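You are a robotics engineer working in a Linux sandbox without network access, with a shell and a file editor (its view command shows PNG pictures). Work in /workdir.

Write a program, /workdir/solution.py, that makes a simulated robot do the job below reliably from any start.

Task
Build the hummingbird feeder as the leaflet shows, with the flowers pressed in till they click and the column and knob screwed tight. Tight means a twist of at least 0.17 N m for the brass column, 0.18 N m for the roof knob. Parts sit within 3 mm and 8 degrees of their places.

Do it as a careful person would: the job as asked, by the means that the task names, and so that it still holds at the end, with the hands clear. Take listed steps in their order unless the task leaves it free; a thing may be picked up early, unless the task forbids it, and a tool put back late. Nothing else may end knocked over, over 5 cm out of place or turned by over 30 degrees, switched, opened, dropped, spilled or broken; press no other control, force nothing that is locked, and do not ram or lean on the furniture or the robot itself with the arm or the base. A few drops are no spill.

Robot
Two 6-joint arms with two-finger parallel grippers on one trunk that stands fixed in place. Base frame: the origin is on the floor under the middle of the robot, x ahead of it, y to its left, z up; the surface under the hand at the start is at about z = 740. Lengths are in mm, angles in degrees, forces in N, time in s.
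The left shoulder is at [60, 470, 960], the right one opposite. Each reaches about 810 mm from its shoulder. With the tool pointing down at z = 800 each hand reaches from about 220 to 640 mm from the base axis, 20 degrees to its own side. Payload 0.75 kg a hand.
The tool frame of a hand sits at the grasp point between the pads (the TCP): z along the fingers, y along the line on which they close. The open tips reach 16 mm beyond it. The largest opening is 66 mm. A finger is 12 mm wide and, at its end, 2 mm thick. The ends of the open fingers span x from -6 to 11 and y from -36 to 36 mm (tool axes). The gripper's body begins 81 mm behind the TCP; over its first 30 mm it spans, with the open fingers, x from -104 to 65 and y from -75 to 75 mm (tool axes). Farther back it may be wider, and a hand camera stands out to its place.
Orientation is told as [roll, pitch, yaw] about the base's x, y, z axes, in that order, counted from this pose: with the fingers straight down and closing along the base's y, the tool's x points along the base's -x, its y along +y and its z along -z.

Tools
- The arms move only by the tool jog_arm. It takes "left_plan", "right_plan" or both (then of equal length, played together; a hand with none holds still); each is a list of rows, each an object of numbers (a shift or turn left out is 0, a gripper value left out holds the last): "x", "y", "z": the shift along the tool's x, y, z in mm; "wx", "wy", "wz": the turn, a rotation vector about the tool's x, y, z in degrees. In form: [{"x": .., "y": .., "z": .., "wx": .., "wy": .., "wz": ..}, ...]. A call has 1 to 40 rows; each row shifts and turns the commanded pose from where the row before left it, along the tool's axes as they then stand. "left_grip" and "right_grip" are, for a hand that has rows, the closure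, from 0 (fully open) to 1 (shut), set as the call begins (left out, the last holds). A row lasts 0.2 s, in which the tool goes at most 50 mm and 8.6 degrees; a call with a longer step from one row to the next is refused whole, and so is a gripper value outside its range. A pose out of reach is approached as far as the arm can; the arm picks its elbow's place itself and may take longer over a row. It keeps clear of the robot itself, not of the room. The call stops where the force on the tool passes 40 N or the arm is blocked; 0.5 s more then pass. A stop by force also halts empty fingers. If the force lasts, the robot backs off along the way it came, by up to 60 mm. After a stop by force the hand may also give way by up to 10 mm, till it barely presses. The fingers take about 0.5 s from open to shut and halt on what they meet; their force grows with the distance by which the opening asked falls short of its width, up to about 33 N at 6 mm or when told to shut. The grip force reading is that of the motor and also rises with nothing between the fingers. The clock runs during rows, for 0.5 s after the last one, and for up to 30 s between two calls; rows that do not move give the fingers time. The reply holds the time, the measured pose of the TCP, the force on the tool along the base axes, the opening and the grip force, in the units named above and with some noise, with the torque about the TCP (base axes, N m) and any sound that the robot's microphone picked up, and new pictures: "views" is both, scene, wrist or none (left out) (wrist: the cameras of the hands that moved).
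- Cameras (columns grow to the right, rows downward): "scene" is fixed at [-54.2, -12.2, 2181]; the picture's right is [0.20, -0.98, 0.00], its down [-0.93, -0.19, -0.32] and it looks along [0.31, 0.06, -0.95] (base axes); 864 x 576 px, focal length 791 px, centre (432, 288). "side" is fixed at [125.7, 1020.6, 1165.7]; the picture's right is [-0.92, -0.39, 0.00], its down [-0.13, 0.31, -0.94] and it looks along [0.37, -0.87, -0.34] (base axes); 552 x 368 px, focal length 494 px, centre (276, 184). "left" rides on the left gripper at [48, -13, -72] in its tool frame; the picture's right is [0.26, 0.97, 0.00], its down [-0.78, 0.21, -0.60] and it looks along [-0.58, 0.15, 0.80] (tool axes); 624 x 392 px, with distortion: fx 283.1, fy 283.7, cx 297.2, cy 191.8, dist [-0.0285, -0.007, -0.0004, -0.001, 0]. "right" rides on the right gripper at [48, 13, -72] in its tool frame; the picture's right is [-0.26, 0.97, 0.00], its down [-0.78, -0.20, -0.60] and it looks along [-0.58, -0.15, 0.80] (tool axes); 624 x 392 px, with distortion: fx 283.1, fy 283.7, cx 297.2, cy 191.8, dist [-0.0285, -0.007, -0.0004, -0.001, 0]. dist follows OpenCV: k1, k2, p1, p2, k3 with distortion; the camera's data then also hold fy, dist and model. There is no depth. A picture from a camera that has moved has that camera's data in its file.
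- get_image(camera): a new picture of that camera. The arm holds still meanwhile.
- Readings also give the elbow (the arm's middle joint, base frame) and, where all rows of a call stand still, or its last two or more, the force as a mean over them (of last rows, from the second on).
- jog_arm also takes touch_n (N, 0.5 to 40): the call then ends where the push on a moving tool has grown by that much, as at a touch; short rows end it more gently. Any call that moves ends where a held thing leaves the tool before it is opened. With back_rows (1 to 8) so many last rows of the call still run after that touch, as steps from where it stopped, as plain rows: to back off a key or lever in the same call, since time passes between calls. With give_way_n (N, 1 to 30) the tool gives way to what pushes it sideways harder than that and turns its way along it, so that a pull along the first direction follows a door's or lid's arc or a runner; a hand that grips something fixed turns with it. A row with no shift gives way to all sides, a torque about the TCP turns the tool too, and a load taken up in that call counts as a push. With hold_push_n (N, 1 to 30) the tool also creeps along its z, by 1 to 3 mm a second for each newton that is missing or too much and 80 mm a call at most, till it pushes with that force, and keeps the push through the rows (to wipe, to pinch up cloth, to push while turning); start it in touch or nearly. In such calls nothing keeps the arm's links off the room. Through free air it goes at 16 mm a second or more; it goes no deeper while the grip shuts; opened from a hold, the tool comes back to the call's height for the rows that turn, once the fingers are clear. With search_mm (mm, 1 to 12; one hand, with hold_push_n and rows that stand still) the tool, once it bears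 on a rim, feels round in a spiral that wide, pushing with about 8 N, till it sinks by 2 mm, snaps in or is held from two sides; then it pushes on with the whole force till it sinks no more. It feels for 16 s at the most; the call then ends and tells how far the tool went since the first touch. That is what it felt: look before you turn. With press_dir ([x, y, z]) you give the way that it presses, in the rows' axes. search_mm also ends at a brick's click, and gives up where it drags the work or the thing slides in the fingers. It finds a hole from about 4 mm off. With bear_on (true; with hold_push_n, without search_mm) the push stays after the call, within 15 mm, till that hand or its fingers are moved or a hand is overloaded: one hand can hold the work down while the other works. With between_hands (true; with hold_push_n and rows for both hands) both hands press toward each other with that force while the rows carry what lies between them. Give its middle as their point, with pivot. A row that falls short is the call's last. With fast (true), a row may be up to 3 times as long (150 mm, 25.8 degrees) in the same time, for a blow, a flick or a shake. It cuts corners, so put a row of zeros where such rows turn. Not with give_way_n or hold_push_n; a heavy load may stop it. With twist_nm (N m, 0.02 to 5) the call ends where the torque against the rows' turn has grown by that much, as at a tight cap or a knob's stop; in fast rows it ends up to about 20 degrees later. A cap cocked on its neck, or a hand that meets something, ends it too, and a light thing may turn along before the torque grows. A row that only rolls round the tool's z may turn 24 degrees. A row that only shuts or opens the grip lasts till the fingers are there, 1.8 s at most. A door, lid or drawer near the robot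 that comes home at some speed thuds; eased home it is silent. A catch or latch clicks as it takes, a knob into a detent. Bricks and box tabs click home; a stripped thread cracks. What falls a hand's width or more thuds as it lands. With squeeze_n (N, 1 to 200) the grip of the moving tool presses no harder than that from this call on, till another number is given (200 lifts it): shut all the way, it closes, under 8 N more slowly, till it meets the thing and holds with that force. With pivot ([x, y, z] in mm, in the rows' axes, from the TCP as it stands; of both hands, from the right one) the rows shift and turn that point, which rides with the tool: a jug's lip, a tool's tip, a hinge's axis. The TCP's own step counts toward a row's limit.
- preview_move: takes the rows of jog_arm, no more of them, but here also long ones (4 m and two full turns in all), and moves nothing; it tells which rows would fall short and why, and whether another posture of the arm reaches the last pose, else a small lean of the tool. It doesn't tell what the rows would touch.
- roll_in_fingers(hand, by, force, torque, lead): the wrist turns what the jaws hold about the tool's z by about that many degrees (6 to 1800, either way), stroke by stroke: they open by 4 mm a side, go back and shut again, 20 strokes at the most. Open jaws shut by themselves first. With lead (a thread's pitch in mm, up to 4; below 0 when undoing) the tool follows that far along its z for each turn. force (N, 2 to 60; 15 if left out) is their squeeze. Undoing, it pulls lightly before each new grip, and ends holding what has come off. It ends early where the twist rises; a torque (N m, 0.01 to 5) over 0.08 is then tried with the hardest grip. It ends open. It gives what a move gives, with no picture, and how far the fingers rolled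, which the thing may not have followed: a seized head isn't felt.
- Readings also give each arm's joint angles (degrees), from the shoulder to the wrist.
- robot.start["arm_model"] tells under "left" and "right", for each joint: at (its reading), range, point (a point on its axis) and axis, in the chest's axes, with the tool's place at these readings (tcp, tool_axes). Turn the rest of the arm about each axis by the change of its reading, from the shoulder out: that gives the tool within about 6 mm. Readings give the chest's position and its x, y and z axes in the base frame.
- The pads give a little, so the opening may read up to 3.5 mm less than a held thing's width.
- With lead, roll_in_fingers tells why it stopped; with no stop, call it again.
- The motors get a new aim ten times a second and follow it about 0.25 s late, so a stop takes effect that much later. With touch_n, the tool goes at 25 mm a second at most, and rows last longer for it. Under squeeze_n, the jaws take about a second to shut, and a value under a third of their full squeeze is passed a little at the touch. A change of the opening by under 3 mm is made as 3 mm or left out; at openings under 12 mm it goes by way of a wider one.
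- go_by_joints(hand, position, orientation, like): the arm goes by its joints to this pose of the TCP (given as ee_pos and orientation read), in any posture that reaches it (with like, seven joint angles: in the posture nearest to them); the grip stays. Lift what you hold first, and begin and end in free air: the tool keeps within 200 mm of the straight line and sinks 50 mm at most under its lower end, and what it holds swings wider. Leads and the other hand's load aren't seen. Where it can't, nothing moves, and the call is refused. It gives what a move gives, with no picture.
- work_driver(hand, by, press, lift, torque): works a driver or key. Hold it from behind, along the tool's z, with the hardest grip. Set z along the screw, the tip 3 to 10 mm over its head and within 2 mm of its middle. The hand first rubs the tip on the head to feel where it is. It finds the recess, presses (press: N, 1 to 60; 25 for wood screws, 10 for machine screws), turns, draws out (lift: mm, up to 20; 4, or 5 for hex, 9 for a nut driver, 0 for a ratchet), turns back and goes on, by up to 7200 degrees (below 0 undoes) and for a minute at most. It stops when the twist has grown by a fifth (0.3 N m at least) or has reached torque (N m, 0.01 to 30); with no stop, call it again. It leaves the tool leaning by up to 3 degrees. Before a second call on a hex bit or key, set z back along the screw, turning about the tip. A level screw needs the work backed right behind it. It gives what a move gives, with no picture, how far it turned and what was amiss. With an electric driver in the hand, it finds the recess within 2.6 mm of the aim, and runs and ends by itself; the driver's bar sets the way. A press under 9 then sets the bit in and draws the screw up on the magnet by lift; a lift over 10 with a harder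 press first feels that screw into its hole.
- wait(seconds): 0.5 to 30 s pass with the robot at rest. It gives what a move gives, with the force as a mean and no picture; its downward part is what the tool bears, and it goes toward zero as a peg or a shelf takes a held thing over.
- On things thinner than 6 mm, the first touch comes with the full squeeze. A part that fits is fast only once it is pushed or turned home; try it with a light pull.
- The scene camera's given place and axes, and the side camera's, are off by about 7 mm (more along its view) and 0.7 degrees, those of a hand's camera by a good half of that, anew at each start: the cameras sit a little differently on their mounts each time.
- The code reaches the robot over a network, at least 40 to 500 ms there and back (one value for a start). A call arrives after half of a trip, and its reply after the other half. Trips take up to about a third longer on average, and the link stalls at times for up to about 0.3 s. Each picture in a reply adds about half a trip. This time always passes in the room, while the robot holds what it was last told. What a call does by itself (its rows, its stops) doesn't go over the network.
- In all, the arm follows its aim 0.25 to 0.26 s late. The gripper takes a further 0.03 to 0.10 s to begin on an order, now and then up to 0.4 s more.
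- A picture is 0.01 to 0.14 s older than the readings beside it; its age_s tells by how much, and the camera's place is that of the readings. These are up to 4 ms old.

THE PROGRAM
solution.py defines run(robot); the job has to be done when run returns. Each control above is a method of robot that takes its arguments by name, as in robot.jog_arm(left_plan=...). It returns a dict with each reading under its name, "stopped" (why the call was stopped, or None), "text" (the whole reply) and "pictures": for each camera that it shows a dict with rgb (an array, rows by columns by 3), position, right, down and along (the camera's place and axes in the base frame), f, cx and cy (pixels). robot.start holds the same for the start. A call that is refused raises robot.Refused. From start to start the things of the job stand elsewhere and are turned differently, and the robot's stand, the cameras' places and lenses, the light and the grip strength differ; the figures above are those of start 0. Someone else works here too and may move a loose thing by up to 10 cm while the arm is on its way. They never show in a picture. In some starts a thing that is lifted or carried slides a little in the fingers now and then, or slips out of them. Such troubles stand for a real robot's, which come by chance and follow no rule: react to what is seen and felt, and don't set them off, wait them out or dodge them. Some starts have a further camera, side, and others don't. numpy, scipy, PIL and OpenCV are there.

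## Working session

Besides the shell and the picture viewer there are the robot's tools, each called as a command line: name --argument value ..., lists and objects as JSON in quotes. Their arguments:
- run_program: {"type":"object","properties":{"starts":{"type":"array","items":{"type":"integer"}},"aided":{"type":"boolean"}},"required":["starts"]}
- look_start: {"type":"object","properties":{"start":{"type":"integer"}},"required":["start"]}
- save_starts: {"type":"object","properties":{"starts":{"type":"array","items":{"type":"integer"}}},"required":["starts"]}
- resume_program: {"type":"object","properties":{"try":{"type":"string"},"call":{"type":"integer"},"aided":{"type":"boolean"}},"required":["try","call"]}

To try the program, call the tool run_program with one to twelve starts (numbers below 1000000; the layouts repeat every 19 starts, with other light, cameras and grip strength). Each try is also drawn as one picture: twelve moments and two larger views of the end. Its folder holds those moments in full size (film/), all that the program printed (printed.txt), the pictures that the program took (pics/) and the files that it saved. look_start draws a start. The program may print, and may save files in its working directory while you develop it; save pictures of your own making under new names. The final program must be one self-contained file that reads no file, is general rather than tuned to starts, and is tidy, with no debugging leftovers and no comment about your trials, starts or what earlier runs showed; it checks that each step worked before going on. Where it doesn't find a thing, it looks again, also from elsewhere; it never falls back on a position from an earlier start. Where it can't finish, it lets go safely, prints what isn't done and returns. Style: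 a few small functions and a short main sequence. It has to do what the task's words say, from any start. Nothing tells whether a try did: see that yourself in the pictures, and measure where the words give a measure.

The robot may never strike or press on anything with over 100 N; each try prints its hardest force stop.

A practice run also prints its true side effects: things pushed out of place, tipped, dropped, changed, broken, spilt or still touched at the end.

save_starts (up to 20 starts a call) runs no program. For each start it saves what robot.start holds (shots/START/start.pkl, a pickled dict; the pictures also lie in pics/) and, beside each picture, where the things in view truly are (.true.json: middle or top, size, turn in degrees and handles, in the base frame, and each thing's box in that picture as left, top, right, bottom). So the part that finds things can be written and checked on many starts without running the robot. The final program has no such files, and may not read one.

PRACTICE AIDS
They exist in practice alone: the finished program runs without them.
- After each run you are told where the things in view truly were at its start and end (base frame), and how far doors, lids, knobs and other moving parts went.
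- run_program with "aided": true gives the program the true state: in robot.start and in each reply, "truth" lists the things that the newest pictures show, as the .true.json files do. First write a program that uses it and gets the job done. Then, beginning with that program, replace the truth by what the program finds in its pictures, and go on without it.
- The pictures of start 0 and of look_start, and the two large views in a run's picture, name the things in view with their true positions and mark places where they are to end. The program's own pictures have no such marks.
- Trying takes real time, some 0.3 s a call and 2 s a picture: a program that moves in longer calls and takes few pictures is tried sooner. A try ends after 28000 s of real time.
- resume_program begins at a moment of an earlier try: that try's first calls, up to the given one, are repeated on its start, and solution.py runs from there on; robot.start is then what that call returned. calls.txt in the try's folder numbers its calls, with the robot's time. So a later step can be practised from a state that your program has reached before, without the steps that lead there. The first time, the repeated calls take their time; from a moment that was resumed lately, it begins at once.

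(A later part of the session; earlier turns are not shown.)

View /workdir/runs/057_start220/film.png

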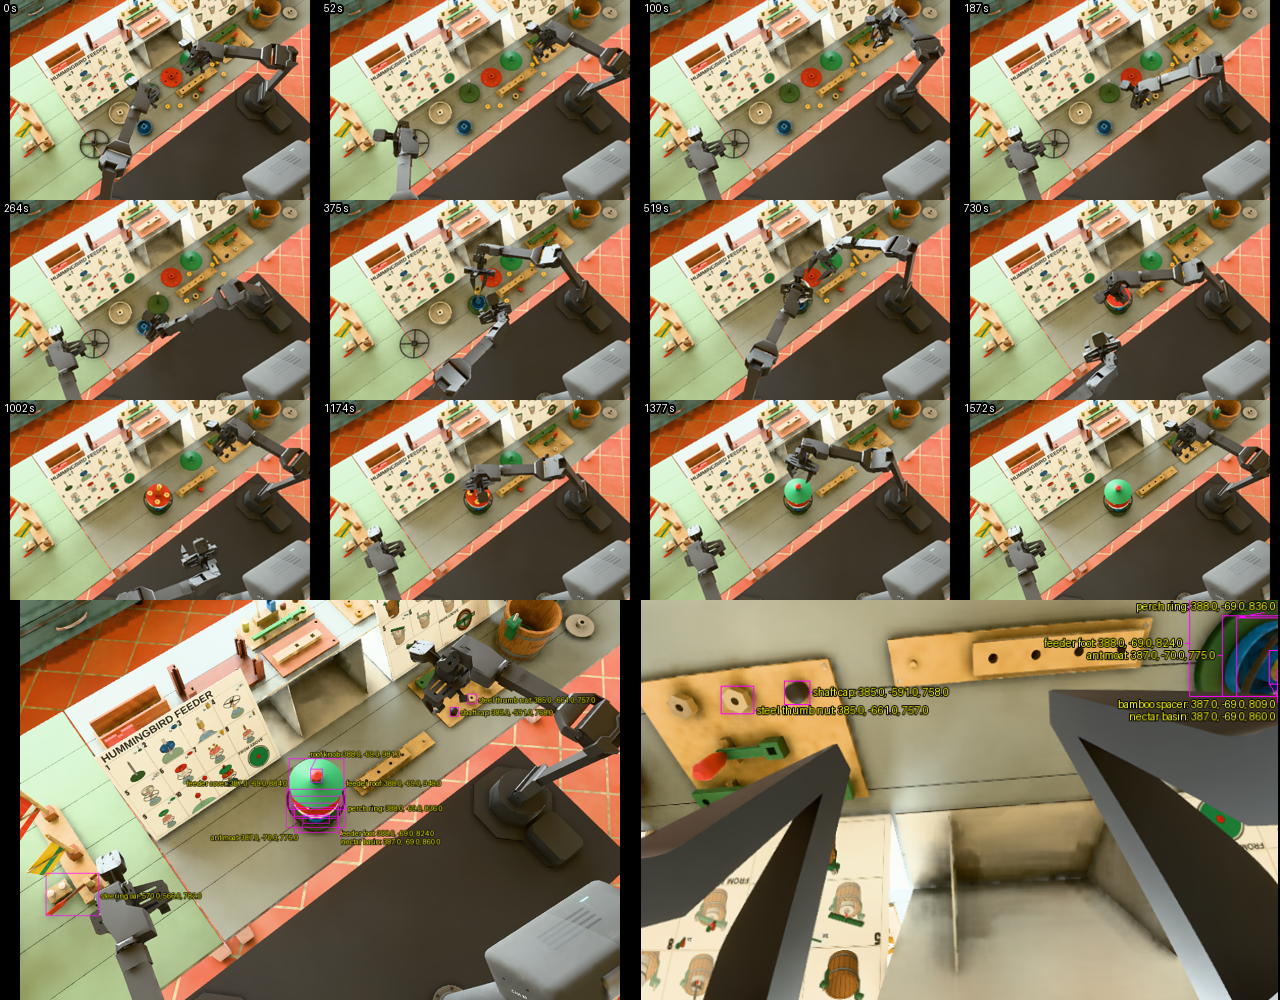

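View /workdir/runs/057_start223/film.png

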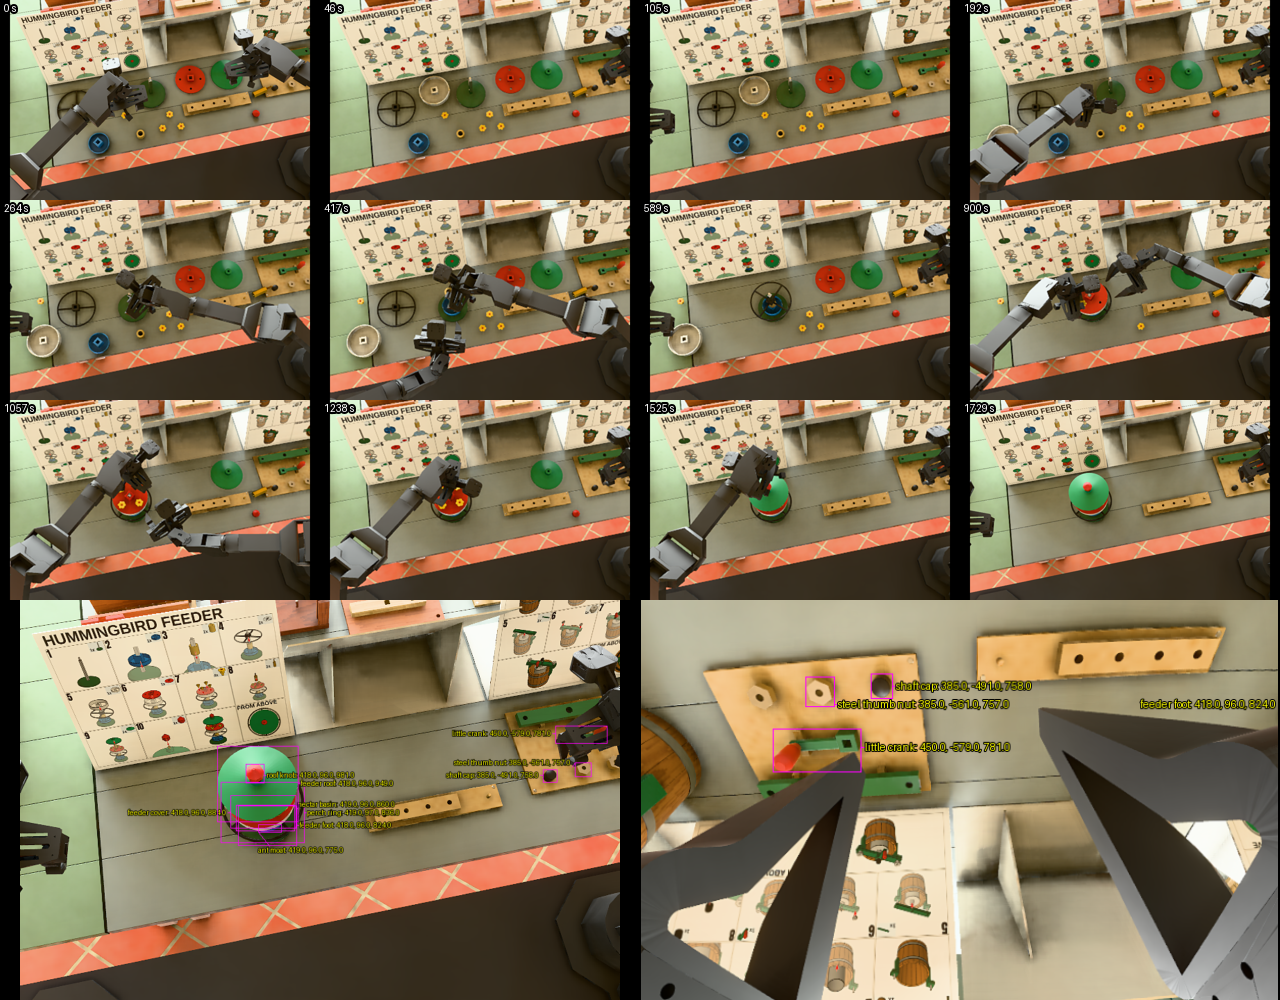

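```bash
cd /workdir && for s in 220 223; do ls runs/057_start$s/pics | grep png | sed 's/.png//' | tr '\n' ' '; echo; echo; done
```

```text
000_left 000_right 000_scene 000_side 004_left 006_left 009_left 012_left 015_left 017_left 020_left 023_left 025_left 029_right 032_right 035_right 038_right 041_right 043_right 046_right 049_right 051_right 054_right 069_right 081_right 095_right 107_right 135_right 137_left 141_right 150_right 152_left 154_left 180_right 181_left 185_right 196_right 198_left 200_left 225_right 226_left 229_left 240_left 242_right 246_right 267_left 268_right 271_left 283_left 285_right 288_right 311_left 312_right 316_right 324_right 326_left 328_left 351_right 352_left 356_right 368_right 370_left 374_left 400_right 412_right 414_left 418_left 442_right 452_right 454_left 457_left 487_right 496_right 498_left 501_left 528_right 540_right 542_left 545_left 559_right 560_left 570_left 572_left 575_right 577_right 580_left 583_left 585_left 588_right 590_right 592_right 594_right 605_right 606_left 608_right 619_right 626_right 634_right 641_right 648_right 656_right 665_right 674_right 683_right 696_right 699_left 702_right 711_right 713_left 716_left 735_right 736_left 739_right 753_right 755_left 757_left 768_right 769_left 773_right 782_right 788_right 796_right 804_right 811_right 820_right 828_right 836_right 844_right 852_right 859_right 868_right 876_right 889_right 891_left 

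000_left 000_right 000_scene 000_side 004_left 006_left 009_left 012_left 015_left 017_left 021_left 024_left 026_left 030_right 033_right 036_right 039_right 042_right 044_right 048_right 051_right 053_right 057_left 068_left 079_left 093_left 106_right 134_right 136_left 140_left 151_left 155_right 158_right 182_left 183_right 187_right 197_right 200_left 203_left 229_right 230_left 233_left 243_left 245_right 247_right 269_left 270_right 274_left 292_left 295_left 298_right 300_right 304_left 306_left 309_left 311_left 320_left 322_right 325_right 347_left 348_right 352_right 360_right 362_left 365_left 392_right 393_left 397_left 408_left 410_right 414_right 437_left 452_left 454_right 457_right 489_left 499_left 501_right 504_right 528_left 544_left 547_right 550_right 571_right 585_right 587_left 590_left 604_right 605_left 609_left 622_left 630_left 638_left 646_left 654_left 662_left 670_left 677_left 686_left 708_left 710_right 713_right 722_right 725_left 728_left 745_right 746_left 749_right 759_right 761_left 763_left 796_right 797_left 800_left 812_left 819_left 826_left 833_left 840_left 847_left 857_left 864_left 871_left 878_left 885_left 893_left 922_left 924_right 
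```

```bash
cd /workdir && python - <<'E'
import cv2,numpy as np
names=[('220',n) for n in '559_right 560_left 570_left 605_right 606_left 608_right'.split()]+[('223',n) for n in '292_left 295_left 304_left 306_left 309_left 311_left'.split()]
ims=[]
for s,n in names:
    im=cv2.imread(f'runs/057_start{s}/pics/{n}.png');cv2.putText(im,s+' '+n,(5,15),0,.5,(255,0,255));ims.append(im)
cv2.imwrite('v/m.png',np.vstack([np.hstack(ims[i:i+3]) for i in range(0,12,3)]))
E
```

```text
(no output)
```

View /workdir/v/m.png

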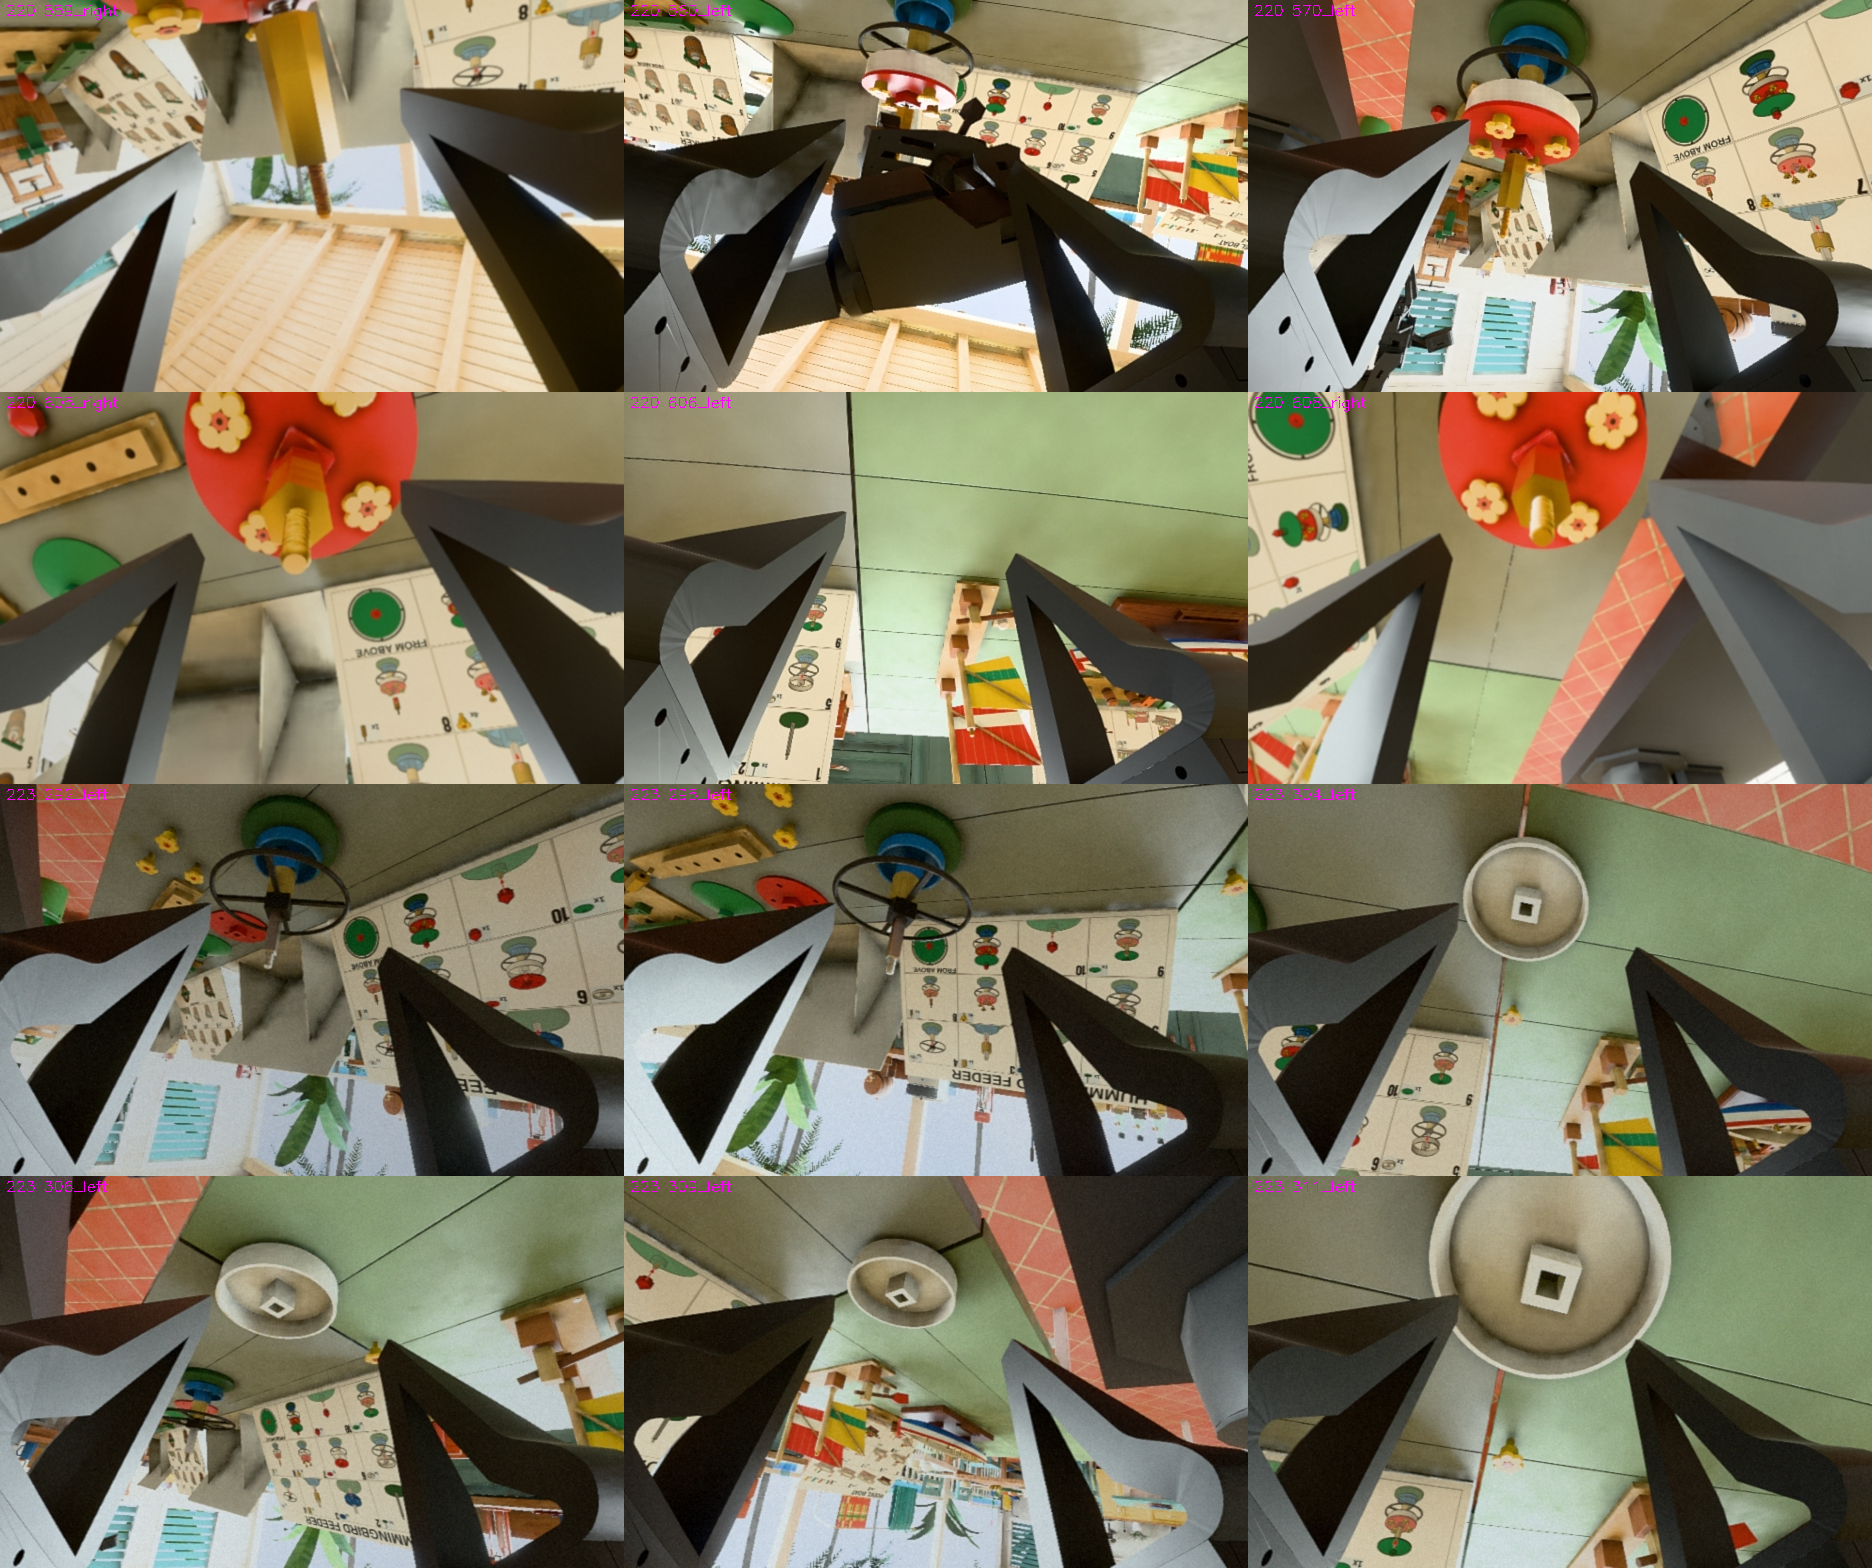

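run_program --starts '[224,225,226,227,228,229,230,231]' --aided false

```text
start 224: the program ran to its end; ended at 1787 s after 930 calls; force stops 1, the hardest at 40 N; side effects: none; picture: runs/058_start224/film.png
truly, at the start (base frame, mm): feeder foot middle [520.0, -48.0, 824.0], turned -89.0 degrees; ant moat middle [342.0, 122.0, 757.0], turned 55.0 degrees; bamboo spacer middle [382.0, 16.0, 757.0], turned 23.0 degrees; perch ring middle [471.0, 301.0, 750.0], turned -180.0 degrees; nectar basin middle [506.0, 128.0, 754.0], turned -156.0 degrees; feeder cover middle [538.0, -206.0, 750.0], turned -96.0 degrees; feeder roof middle [516.0, -386.0, 757.0], turned 123.0 degrees; feeder flower middle [423.0, -46.0, 753.0], turned 134.0 degrees; feeder flower middle [349.0, -57.0, 753.0], turned 116.0 degrees; feeder flower middle [352.0, -197.0, 753.0], turned -132.0 degrees; feeder flower middle [426.0, -120.0, 753.0], turned 108.0 degrees; brass column middle [370.0, -273.0, 751.0], turned 178.0 degrees; roof knob middle [340.0, -350.0, 755.0], turned -107.0 degrees; shaft cap middle [435.0, -541.0, 758.0], turned -90.0 degrees; crab trap leaflet middle [731.0, -257.0, 873.0], turned 90.0 degrees; hummingbird feeder leaflet middle [729.0, 167.0, 873.0], turned -90.0 degrees
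truly, at the end (base frame, mm): feeder foot middle [393.0, -65.0, 824.0], turned 27.0 degrees; ant moat middle [392.0, -65.0, 775.0], turned 117.0 degrees; bamboo spacer middle [393.0, -64.0, 809.0], turned -71.0 degrees; perch ring middle [393.0, -64.0, 836.0], turned -158.0 degrees; nectar basin middle [393.0, -65.0, 860.0], turned 113.0 degrees; feeder cover middle [393.0, -65.0, 884.0], turned -155.0 degrees; feeder roof middle [393.0, -65.0, 949.0], turned 98.0 degrees; feeder flower middle [375.0, -26.0, 880.0], turned 141.0 degrees; feeder flower middle [354.0, -83.0, 880.0], turned 56.0 degrees; feeder flower middle [411.0, -104.0, 880.0], turned 27.0 degrees; feeder flower middle [432.0, -46.0, 880.0], turned -20.0 degrees; brass column middle [393.0, -65.0, 936.0], turned 49.0 degrees; roof knob middle [393.0, -65.0, 981.0], turned 33.0 degrees; shaft cap middle [435.0, -541.0, 758.0], turned -90.0 degrees; steel thumb nut middle [435.0, -611.0, 757.0], turned -90.0 degrees; little crank middle [500.0, -629.0, 781.0], turned -90.0 degrees
Trouble: the right hand was stopped: stopped in row 3 (right hand): the force on the tool passed its limit at 40 N (the readings are from after the stop); the commanded pose is now the measured one
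The column is tightened to 0.42 N m, as the wrist reads it.
The knob is tightened to 0.38 N m, as the wrist reads it.
The feeder is built.

start 225: the program ran to its end; ended at 1552 s after 874 calls; force stops 0; side effects: none; picture: runs/058_start225/film.png
truly, at the start (base frame, mm): feeder foot middle [479.0, 1.0, 824.0], turned -78.0 degrees; ant moat middle [345.0, 121.0, 757.0], turned -2.0 degrees; bamboo spacer middle [297.0, 4.0, 757.0], turned -56.0 degrees; perch ring middle [454.0, 407.0, 750.0], turned 89.0 degrees; nectar basin middle [490.0, 202.0, 754.0], turned -100.0 degrees; feeder cover middle [500.0, -148.0, 750.0], turned -90.0 degrees; feeder roof middle [478.0, -344.0, 757.0], turned -2.0 degrees; feeder flower middle [297.0, -144.0, 753.0], turned -113.0 degrees; feeder flower middle [363.0, -88.0, 753.0], turned 20.0 degrees; feeder flower middle [293.0, -401.0, 753.0], turned -27.0 degrees; feeder flower middle [375.0, -416.0, 753.0], turned 1.0 degrees; brass column middle [426.0, -210.0, 751.0], turned -10.0 degrees; roof knob middle [309.0, -303.0, 755.0], turned 121.0 degrees; shaft cap middle [385.0, -491.0, 758.0], turned -90.0 degrees; steel thumb nut middle [385.0, -561.0, 757.0], turned -90.0 degrees; little crank middle [450.0, -579.0, 781.0], turned -90.0 degrees
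truly, at the end (base frame, mm): feeder foot middle [378.0, 91.0, 824.0], turned -67.0 degrees; ant moat middle [377.0, 92.0, 775.0], turned -67.0 degrees; bamboo spacer middle [377.0, 91.0, 809.0], turned -172.0 degrees; perch ring middle [377.0, 92.0, 836.0], turned 18.0 degrees; nectar basin middle [378.0, 91.0, 860.0], turned -72.0 degrees; feeder cover middle [378.0, 91.0, 884.0], turned -160.0 degrees; feeder roof middle [378.0, 91.0, 949.0], turned -87.0 degrees; feeder flower middle [418.0, 105.0, 880.0], turned -135.0 degrees; feeder flower middle [392.0, 51.0, 880.0], turned -7.0 degrees; feeder flower middle [363.0, 132.0, 880.0], turned 167.0 degrees; feeder flower middle [337.0, 77.0, 880.0], turned 105.0 degrees; brass column middle [378.0, 91.0, 936.0], turned 19.0 degrees; roof knob middle [378.0, 91.0, 981.0], turned -34.0 degrees; shaft cap middle [385.0, -491.0, 758.0], turned -90.0 degrees; steel thumb nut middle [385.0, -561.0, 757.0], turned -90.0 degrees; little crank middle [450.0, -579.0, 781.0], turned -90.0 degrees
Trouble: the column is not where it was
The column is tightened to 0.44 N m, as the wrist reads it.
The knob is tightened to 0.40 N m, as the wrist reads it.
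The feeder is built.

start 226: the program ran to its end; ended at 1752 s after 960 calls; force stops 1, the hardest at 40 N; side effects: none; picture: runs/058_start226/film.png
truly, at the start (base frame, mm): feeder foot middle [516.0, -93.0, 824.0], turned -94.0 degrees; ant moat middle [363.0, 138.0, 757.0], turned -20.0 degrees; bamboo spacer middle [386.0, -1.0, 757.0], turned -64.0 degrees; perch ring middle [503.0, 316.0, 750.0], turned 169.0 degrees; nectar basin middle [504.0, 106.0, 754.0], turned -82.0 degrees; feeder cover middle [546.0, -244.0, 750.0], turned -84.0 degrees; feeder roof middle [539.0, -417.0, 757.0], turned -90.0 degrees; feeder flower middle [343.0, -342.0, 753.0], turned -79.0 degrees; feeder flower middle [345.0, -535.0, 753.0], turned -20.0 degrees; feeder flower middle [309.0, -402.0, 753.0], turned 99.0 degrees; feeder flower middle [416.0, -403.0, 761.0], turned -52.0 degrees; brass column middle [440.0, -455.0, 759.0], turned 0.0 degrees; roof knob middle [351.0, -75.0, 755.0], turned 138.0 degrees; crab trap leaflet middle [731.0, -307.0, 873.0], turned 90.0 degrees; shaft cap middle [435.0, -591.0, 758.0], turned -90.0 degrees; hummingbird feeder leaflet middle [729.0, 117.0, 873.0], turned -90.0 degrees
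truly, at the end (base frame, mm): feeder foot middle [383.0, -117.0, 824.0], turned -148.0 degrees; ant moat middle [383.0, -116.0, 775.0], turned -148.0 degrees; bamboo spacer middle [383.0, -118.0, 809.0], turned -37.0 degrees; perch ring middle [383.0, -117.0, 836.0], turned -151.0 degrees; nectar basin middle [383.0, -117.0, 860.0], turned -64.0 degrees; feeder cover middle [383.0, -117.0, 884.0], turned -64.0 degrees; feeder roof middle [383.0, -117.0, 949.0], turned -113.0 degrees; feeder flower middle [422.0, -98.0, 880.0], turned -65.0 degrees; feeder flower middle [402.0, -156.0, 880.0], turned 29.0 degrees; feeder flower middle [344.0, -136.0, 880.0], turned 163.0 degrees; feeder flower middle [364.0, -78.0, 880.0], turned 51.0 degrees; brass column middle [383.0, -117.0, 936.0], turned -139.0 degrees; roof knob middle [383.0, -117.0, 981.0], turned 141.0 degrees; shaft cap middle [435.0, -591.0, 758.0], turned -90.0 degrees; steel thumb nut middle [435.0, -661.0, 757.0], turned -90.0 degrees; steering oar middle [620.0, 566.0, 782.0], turned -90.0 degrees
Trouble: the column is not where it was
Trouble: the right hand was stopped: stopped in row 3 (right hand): the force on the tool passed its limit at 40 N (the readings are from after the stop); the commanded pose is now the measured one
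Trouble: the right hand was stopped: stopped in row 1 (right hand): the held thing left the tool; the commanded pose is now the measured one
The column is tightened to 0.38 N m, as the wrist reads it.
The knob is tightened to 0.40 N m, as the wrist reads it.
The feeder is built.

start 227: the program ran to its end; ended at 1492 s after 909 calls; force stops 0; side effects: none; picture: runs/058_start227/film.png
truly, at the start (base frame, mm): feeder foot middle [481.0, -4.0, 824.0], turned -95.0 degrees; ant moat middle [320.0, 222.0, 757.0], turned -49.0 degrees; bamboo spacer middle [336.0, 55.0, 757.0], turned 56.0 degrees; perch ring middle [469.0, 404.0, 750.0], turned -78.0 degrees; nectar basin middle [480.0, 200.0, 754.0], turned -64.0 degrees; feeder cover middle [503.0, -151.0, 750.0], turned -87.0 degrees; feeder roof middle [501.0, -339.0, 757.0], turned -89.0 degrees; feeder flower middle [320.0, -313.0, 753.0], turned -122.0 degrees; feeder flower middle [311.0, -387.0, 753.0], turned -71.0 degrees; feeder flower middle [291.0, -106.0, 753.0], turned -160.0 degrees; feeder flower middle [343.0, -51.0, 753.0], turned -35.0 degrees; brass column middle [276.0, -233.0, 751.0], turned -34.0 degrees; roof knob middle [284.0, -51.0, 755.0], turned -170.0 degrees; crab trap leaflet middle [681.0, -207.0, 873.0], turned 90.0 degrees; shaft cap middle [385.0, -491.0, 758.0], turned -90.0 degrees
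truly, at the end (base frame, mm): feeder foot middle [356.0, 93.0, 824.0], turned -148.0 degrees; ant moat middle [356.0, 94.0, 775.0], turned -58.0 degrees; bamboo spacer middle [355.0, 93.0, 809.0], turned 93.0 degrees; perch ring middle [356.0, 94.0, 836.0], turned -152.0 degrees; nectar basin middle [357.0, 93.0, 860.0], turned -151.0 degrees; feeder cover middle [356.0, 93.0, 884.0], turned -150.0 degrees; feeder roof middle [356.0, 93.0, 949.0], turned -147.0 degrees; feeder flower middle [335.0, 130.0, 880.0], turned 29.0 degrees; feeder flower middle [319.0, 72.0, 880.0], turned 62.0 degrees; feeder flower middle [394.0, 115.0, 880.0], turned -65.0 degrees; feeder flower middle [378.0, 56.0, 880.0], turned -89.0 degrees; brass column middle [356.0, 93.0, 936.0], turned -111.0 degrees; roof knob middle [356.0, 93.0, 981.0], turned 121.0 degrees; shaft cap middle [385.0, -491.0, 758.0], turned -90.0 degrees; steel thumb nut middle [385.0, -561.0, 757.0], turned -90.0 degrees; little crank middle [450.0, -579.0, 781.0], turned -90.0 degrees
Trouble: the spacer is not in the fingers
The column is tightened to 0.37 N m, as the wrist reads it.
The knob is tightened to 0.39 N m, as the wrist reads it.
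The feeder is built.

start 228: the program ran to its end; ended at 1485 s after 839 calls; force stops 0; side effects: none; picture: runs/058_start228/film.png
truly, at the start (base frame, mm): feeder foot middle [535.0, 43.0, 824.0], turned -90.0 degrees; ant moat middle [390.0, 308.0, 757.0], turned -125.0 degrees; bamboo spacer middle [503.0, 305.0, 757.0], turned 70.0 degrees; perch ring middle [500.0, 472.0, 750.0], turned 92.0 degrees; nectar basin middle [546.0, 194.0, 754.0], turned -86.0 degrees; feeder cover middle [549.0, -109.0, 750.0], turned -86.0 degrees; feeder roof middle [538.0, -267.0, 757.0], turned -90.0 degrees; feeder flower middle [363.0, -202.0, 753.0], turned 90.0 degrees; feeder flower middle [428.0, 136.0, 753.0], turned 38.0 degrees; feeder flower middle [327.0, -88.0, 753.0], turned -63.0 degrees; feeder flower middle [404.0, 34.0, 753.0], turned -102.0 degrees; brass column middle [346.0, -154.0, 751.0], turned -180.0 degrees; roof knob middle [436.0, -325.0, 763.0], turned 165.0 degrees; shaft cap middle [435.0, -441.0, 758.0], turned -90.0 degrees; crab trap leaflet middle [731.0, -157.0, 873.0], turned 90.0 degrees; steel thumb nut middle [435.0, -511.0, 757.0], turned -90.0 degrees
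truly, at the end (base frame, mm): feeder foot middle [378.0, 83.0, 824.0], turned 89.0 degrees; ant moat middle [377.0, 83.0, 775.0], turned 178.0 degrees; bamboo spacer middle [378.0, 83.0, 809.0], turned 17.0 degrees; perch ring middle [378.0, 83.0, 836.0], turned -3.0 degrees; nectar basin middle [378.0, 83.0, 860.0], turned 174.0 degrees; feeder cover middle [378.0, 83.0, 884.0], turned -96.0 degrees; feeder roof middle [378.0, 83.0, 949.0], turned -36.0 degrees; feeder flower middle [335.0, 87.0, 880.0], turned -36.0 degrees; feeder flower middle [421.0, 78.0, 880.0], turned 36.0 degrees; feeder flower middle [382.0, 126.0, 880.0], turned -168.0 degrees; feeder flower middle [373.0, 40.0, 880.0], turned -172.0 degrees; brass column middle [378.0, 83.0, 936.0], turned 114.0 degrees; roof knob middle [378.0, 83.0, 981.0], turned -158.0 degrees; shaft cap middle [435.0, -441.0, 758.0], turned -90.0 degrees; steel thumb nut middle [435.0, -511.0, 757.0], turned -90.0 degrees; little crank middle [500.0, -529.0, 781.0], turned -90.0 degrees
The column is tightened to 0.38 N m, as the wrist reads it.
The knob is tightened to 0.39 N m, as the wrist reads it.
The feeder is built.

start 229: the program ran to its end; ended at 1766 s after 900 calls; force stops 0; side effects: none; picture: runs/058_start229/film.png
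truly, at the start (base frame, mm): feeder foot middle [457.0, 11.0, 824.0], turned -98.0 degrees; ant moat middle [325.0, 238.0, 757.0], turned -18.0 degrees; bamboo spacer middle [305.0, -146.0, 757.0], turned 97.0 degrees; perch ring middle [478.0, 327.0, 750.0], turned -90.0 degrees; nectar basin middle [496.0, 157.0, 754.0], turned -90.0 degrees; feeder cover middle [483.0, -152.0, 750.0], turned -15.0 degrees; feeder roof middle [484.0, -337.0, 757.0], turned -90.0 degrees; feeder flower middle [331.0, 46.0, 753.0], turned -153.0 degrees; feeder flower middle [284.0, -349.0, 753.0], turned 155.0 degrees; feeder flower middle [301.0, -62.0, 753.0], turned -137.0 degrees; feeder flower middle [391.0, 131.0, 753.0], turned 153.0 degrees; brass column middle [297.0, -251.0, 751.0], turned -1.0 degrees; roof knob middle [354.0, -75.0, 755.0], turned -75.0 degrees; shaft cap middle [385.0, -491.0, 758.0], turned -90.0 degrees; crab trap leaflet middle [681.0, -207.0, 873.0], turned 90.0 degrees; hummingbird feeder leaflet middle [679.0, 217.0, 873.0], turned -90.0 degrees
truly, at the end (base frame, mm): feeder foot middle [359.0, 75.0, 824.0], turned -149.0 degrees; ant moat middle [359.0, 75.0, 775.0], turned -57.0 degrees; bamboo spacer middle [360.0, 75.0, 809.0], turned 174.0 degrees; perch ring middle [359.0, 75.0, 836.0], turned -153.0 degrees; nectar basin middle [359.0, 75.0, 860.0], turned -63.0 degrees; feeder cover middle [359.0, 75.0, 884.0], turned -66.0 degrees; feeder roof middle [359.0, 75.0, 949.0], turned 18.0 degrees; feeder flower middle [342.0, 114.0, 880.0], turned 173.0 degrees; feeder flower middle [377.0, 36.0, 880.0], turned 41.0 degrees; feeder flower middle [398.0, 92.0, 880.0], turned 114.0 degrees; feeder flower middle [320.0, 57.0, 880.0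], turned -11.0 degrees; brass column middle [359.0, 75.0, 936.0], turned 144.0 degrees; roof knob middle [359.0, 75.0, 981.0], turned -174.0 degrees; shaft cap middle [385.0, -491.0, 758.0], turned -90.0 degrees; steel thumb nut middle [385.0, -561.0, 757.0], turned -90.0 degrees; little crank middle [450.0, -579.0, 781.0], turned -90.0 degrees
Trouble: the flower is not in the fingers
The column is tightened to 0.40 N m, as the wrist reads it.
The knob is tightened to 0.36 N m, as the wrist reads it.
The feeder is built.

start 230: the program ran to its end; ended at 1390 s after 875 calls; force stops 0; side effects: none; picture: runs/058_start230/film.png
truly, at the start (base frame, mm): feeder foot middle [519.0, 43.0, 824.0], turned -88.0 degrees; ant moat middle [359.0, 263.0, 757.0], turned -88.0 degrees; bamboo spacer middle [349.0, 101.0, 757.0], turned -77.0 degrees; perch ring middle [475.0, 461.0, 750.0], turned -135.0 degrees; nectar basin middle [544.0, 235.0, 754.0], turned -89.0 degrees; feeder cover middle [536.0, -114.0, 750.0], turned -93.0 degrees; feeder roof middle [542.0, -273.0, 757.0], turned -87.0 degrees; feeder flower middle [355.0, 171.0, 753.0], turned -95.0 degrees; feeder flower middle [339.0, -14.0, 753.0], turned -51.0 degrees; feeder flower middle [551.0, -380.0, 753.0], turned 5.0 degrees; feeder flower middle [343.0, -134.0, 753.0], turned -60.0 degrees; brass column middle [360.0, -217.0, 752.0], turned 17.0 degrees; roof knob middle [375.0, -368.0, 755.0], turned -140.0 degrees; shaft cap middle [435.0, -441.0, 758.0], turned -90.0 degrees; steel thumb nut middle [435.0, -511.0, 757.0], turned -90.0 degrees; little crank middle [500.0, -529.0, 781.0], turned -90.0 degrees
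truly, at the end (base frame, mm): feeder foot middle [420.0, 91.0, 824.0], turned -157.0 degrees; ant moat middle [420.0, 91.0, 775.0], turned -158.0 degrees; bamboo spacer middle [420.0, 92.0, 809.0], turned -80.0 degrees; perch ring middle [421.0, 91.0, 836.0], turned 109.0 degrees; nectar basin middle [421.0, 91.0, 860.0], turned -162.0 degrees; feeder cover middle [421.0, 91.0, 884.0], turned -162.0 degrees; feeder roof middle [420.0, 91.0, 949.0], turned -13.0 degrees; feeder flower middle [407.0, 132.0, 880.0], turned -84.0 degrees; feeder flower middle [434.0, 50.0, 880.0], turned -116.0 degrees; feeder flower middle [380.0, 78.0, 880.0], turned 107.0 degrees; feeder flower middle [461.0, 104.0, 880.0], turned -135.0 degrees; brass column middle [420.0, 91.0, 936.0], turned 148.0 degrees; roof knob middle [420.0, 91.0, 981.0], turned -32.0 degrees; shaft cap middle [435.0, -441.0, 758.0], turned -90.0 degrees; steel thumb nut middle [435.0, -511.0, 757.0], turned -90.0 degrees; little crank middle [500.0, -529.0, 781.0], turned -90.0 degrees
The column is tightened to 0.41 N m, as the wrist reads it.
The knob is tightened to 0.39 N m, as the wrist reads it.
The feeder is built.

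start 231: the program ran to its end; ended at 1587 s after 809 calls; force stops 0; side effects: none; picture: runs/058_start231/film.png
truly, at the start (base frame, mm): feeder foot middle [425.0, 57.0, 824.0], turned -87.0 degrees; ant moat middle [381.0, 239.0, 757.0], turned -67.0 degrees; bamboo spacer middle [353.0, -84.0, 757.0], turned 77.0 degrees; perch ring middle [528.0, 377.0, 750.0], turned -90.0 degrees; nectar basin middle [522.0, 209.0, 754.0], turned -83.0 degrees; feeder cover middle [552.0, -99.0, 750.0], turned -88.0 degrees; feeder roof middle [546.0, -260.0, 757.0], turned -87.0 degrees; feeder flower middle [513.0, -367.0, 753.0], turned 158.0 degrees; feeder flower middle [334.0, -147.0, 753.0], turned -100.0 degrees; feeder flower middle [532.0, 35.0, 753.0], turned 90.0 degrees; feeder flower middle [382.0, -152.0, 749.0], turned -48.0 degrees; brass column middle [332.0, -276.0, 751.0], turned -179.0 degrees; roof knob middle [419.0, -258.0, 763.0], turned -79.0 degrees
truly, at the end (base frame, mm): feeder foot middle [382.0, 84.0, 824.0], turned -138.0 degrees; ant moat middle [381.0, 84.0, 775.0], turned 132.0 degrees; bamboo spacer middle [383.0, 85.0, 809.0], turned 47.0 degrees; perch ring middle [382.0, 84.0, 836.0], turned -140.0 degrees; nectar basin middle [382.0, 85.0, 860.0], turned -142.0 degrees; feeder cover middle [382.0, 84.0, 884.0], turned -54.0 degrees; feeder roof middle [382.0, 84.0, 949.0], turned 13.0 degrees; feeder flower middle [407.0, 49.0, 880.0], turned -82.0 degrees; feeder flower middle [357.0, 119.0, 880.0], turned -114.0 degrees; feeder flower middle [417.0, 109.0, 880.0], turned 67.0 degrees; feeder flower middle [347.0, 59.0, 880.0], turned 169.0 degrees; brass column middle [382.0, 84.0, 936.0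], turned 171.0 degrees; roof knob middle [382.0, 84.0, 981.0], turned -156.0 degrees; shaft cap middle [435.0, -441.0, 758.0], turned -90.0 degrees; steel thumb nut middle [435.0, -511.0, 757.0], turned -90.0 degrees; little crank middle [500.0, -529.0, 781.0], turned -90.0 degrees
Trouble: the feeder is not where it was
The column is tightened to 0.40 N m, as the wrist reads it.
The knob is tightened to 0.36 N m, as the wrist reads it.
The feeder is built.
```

```bash
cd /workdir && for s in 224 226; do python - $s <<'E'
import sys,re,glob,os
s=sys.argv[1]
L=[l.split() for l in open(f'runs/058_start{s}/calls.txt')]
pics=sorted(os.path.basename(f)[:-4] for f in glob.glob(f'runs/058_start{s}/pics/*.png') if not os.path.basename(f).startswith('000'))
pics.sort(key=lambda n:int(n.split('_')[0]))
k=0;out=[];n=0;last=0
for l in L:
    if l[3]=='get_image':
        out.append(f"[{n}J]{pics[k][:-4 if pics[k].endswith('right') else -3] if k<len(pics) else '?'}@{float(l[1]):.0f}");k+=1;n=0
    else:n+=1
print(s,' '.join(out));print()
E
done
```

```text
224 [2J]004_l@7 [1J]006_l@11 [1J]009_l@17 [1J]012_l@26 [1J]015_l@34 [1J]017_l@38 [1J]021_l@45 [1J]024_l@52 [1J]026_l@56 [2J]030_r@64 [1J]033_r@67 [1J]036_r@74 [1J]039_r@82 [1J]042_r@90 [1J]044_r@95 [1J]048_r@102 [1J]051_r@108 [1J]053_r@113 [2J]057_l@151 [11J]072_l@172 [10J]085_r@194 [10J]097_r@211 [9J]109_r@228 [9J]120_r@248 [9J]131_r@266 [10J]143_r@282 [9J]154_r@297 [29J]186_r@336 [1J]188_l@341 [2J]192_r@352 [11J]205_r@370 [1J]207_l@375 [1J]209_l@384 [22J]234_r@413 [0J]235_l@414 [2J]238_l@425 [9J]249_l@442 [1J]251_r@450 [2J]255_r@464 [22J]279_l@492 [0J]280_r@492 [2J]283_l@504 [8J]293_l@520 [1J]295_r@528 [1J]297_r@537 [21J]320_l@565 [0J]321_r@565 [2J]325_l@576 [9J]335_l@591 [1J]337_r@599 [2J]341_r@614 [23J]366_l@642 [0J]367_r@642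 [2J]370_r@653 [7J]378_r@665 [1J]380_l@670 [1J]383_l@678 [21J]405_r@704 [0J]406_l@705 [2J]410_r@720 [10J]421_r@743 [1J]423_l@748 [2J]427_l@762 [24J]453_r@807 [9J]463_r@824 [1J]465_l@829 [2J]468_l@844 [22J]492_r@884 [8J]502_r@902 [1J]504_l@907 [2J]507_l@919 [26J]535_r@965 [8J]544_r@981 [1J]547_l@986 [1J]549_l@996 [35J]586_l@1050 [1J]588_l@1055 [2J]591_r@1067 [1J]593_r@1071 [2J]597_l@1097 [1J]599_l@1101 [1J]601_l@1106 [2J]604_r@1118 [1J]606_r@1122 [1J]608_r@1128 [1J]610_r@1132 [19J]631_r@1172 [9J]641_r@1190 [10J]652_r@1205 [11J]664_r@1224 [1J]667_l@1230 [2J]670_l@1246 [13J]684_r@1263 [0J]685_l@1264 [2J]688_r@1278 [8J]697_r@1294 [8J]707_r@1308 [7J]715_r@1322 [7J]723_r@1335 [6J]730_r@1347 [6J]737_r@1358 [6J]745_r@1370 [7J]753_r@1383 [7J]761_r@1394 [18J]780_r@1413 [1J]782_l@1421 [2J]785_r@1437 [12J]799_r@1456 [1J]801_l@1461 [1J]803_l@1469 [11J]815_r@1485 [0J]816_l@1486 [2J]819_r@1501 [11J]832_r@1524 [1J]834_l@1529 [2J]837_l@1542 [14J]852_r@1561 [0J]853_l@1561 [2J]856_r@1574 [8J]865_r@1589 [7J]873_r@1602 [7J]882_r@1615 [7J]890_r@1629 [6J]897_r@1641 [8J]906_r@1655 [7J]914_r@1668 [6J]921_r@1681 [7J]930_r@1695 [6J]937_r@1706 [6J]944_r@1719 [7J]952_r@1731 [31J]984_r@1762 [1J]986_l@1770

226 [2J]004_l@9 [1J]006_l@13 [1J]009_l@19 [1J]012_l@27 [1J]015_l@35 [1J]017_l@39 [1J]020_l@46 [1J]023_l@53 [1J]025_l@57 [2J]029_r@64 [1J]032_r@67 [1J]035_r@73 [1J]038_r@81 [1J]041_r@89 [1J]043_r@94 [1J]046_r@100 [1J]049_r@107 [1J]051_r@111 [1J]054_r@146 [16J]073_r@173 [8J]083_r@185 [35J]123_r@225 [1J]125_l@230 [2J]129_l@240 [11J]142_l@259 [1J]145_r@267 [2J]148_r@280 [21J]172_l@308 [0J]173_r@308 [2J]177_l@319 [11J]190_l@336 [1J]192_r@343 [2J]196_r@353 [27J]225_l@386 [0J]226_r@386 [2J]230_l@396 [9J]240_l@412 [1J]243_r@420 [2J]246_r@431 [18J]266_l@453 [0J]267_r@453 [2J]270_l@463 [8J]280_l@476 [1J]282_r@484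 [2J]286_r@498 [20J]308_l@522 [0J]309_r@522 [2J]312_r@532 [10J]323_r@546 [1J]326_l@550 [1J]328_l@558 [20J]350_r@580 [0J]351_l@581 [2J]354_r@595 [10J]366_r@613 [1J]368_l@618 [2J]371_l@630 [26J]399_r@673 [8J]409_r@691 [1J]411_l@696 [2J]414_l@710 [21J]437_r@748 [8J]447_r@764 [1J]449_l@769 [2J]452_l@780 [31J]485_r@831 [8J]495_r@846 [1J]497_l@852 [2J]500_l@865 [22J]524_r@902 [11J]536_r@920 [6J]544_l@932 [1J]546_l@937 [2J]549_r@948 [1J]551_r@953 [1J]553_r@975 [1J]555_r@979 [1J]558_r@986 [1J]560_r@1001 [10J]571_l@1024 [1J]573_l@1029 [2J]577_r@1040 [1J]579_r@1045 [1J]581_r@1065 [1J]583_r@1069 [1J]585_r@1076 [1J]587_r@1085 [8J]597_r@1102 [8J]606_r@1114 [10J]617_r@1131 [1J]619_l@1136 [1J]621_l@1143 [20J]643_r@1167 [0J]644_l@1167 [3J]648_r@1183 [11J]660_r@1201 [7J]668_r@1213 [8J]678_r@1222 [38J]717_r@1256 [7J]725_r@1268 [6J]732_r@1279 [6J]740_r@1290 [5J]746_r@1300 [5J]752_r@1311 [9J]762_l@1329 [1J]764_l@1334 [2J]767_r@1346 [1J]770_r@1350 [1J]772_r@1378 [9J]782_r@1392 [18J]801_r@1410 [1J]803_l@1418 [2J]807_r@1434 [8J]816_r@1448 [1J]818_l@1454 [2J]821_l@1464 [12J]834_r@1480 [0J]835_l@1481 [2J]838_r@1496 [13J]853_r@1514 [1J]855_l@1519 [1J]857_l@1525 [14J]872_r@1541 [0J]873_l@1542 [2J]876_r@1554 [9J]886_r@1569 [8J]896_r@1582 [7J]904_r@1594 [7J]912_r@1606 [6J]919_r@1617 [6J]926_r@1628 [7J]934_r@1640 [8J]943_r@1653 [8J]953_r@1667 [7J]961_r@1679 [7J]969_r@1692 [6J]976_r@1704 [35J]1012_r@1735 [1J]1014_l@1740
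```

```bash
cd /workdir && python - <<'E'
import cv2,numpy as np
names=[('224',n) for n in '544_right 586_left 610_right'.split()]+[('226',n) for n in '524_right 536_right 553_right 560_right 581_right 587_right 740_right 752_right 772_right'.split()]
ims=[]
for s,n in names:
    im=cv2.imread(f'runs/058_start{s}/pics/{n}.png');cv2.putText(im,s+' '+n,(5,15),0,.5,(255,0,255));ims.append(im)
cv2.imwrite('v/m.png',np.vstack([np.hstack(ims[i:i+3]) for i in range(0,12,3)]))
E
```

```text
(no output)
```

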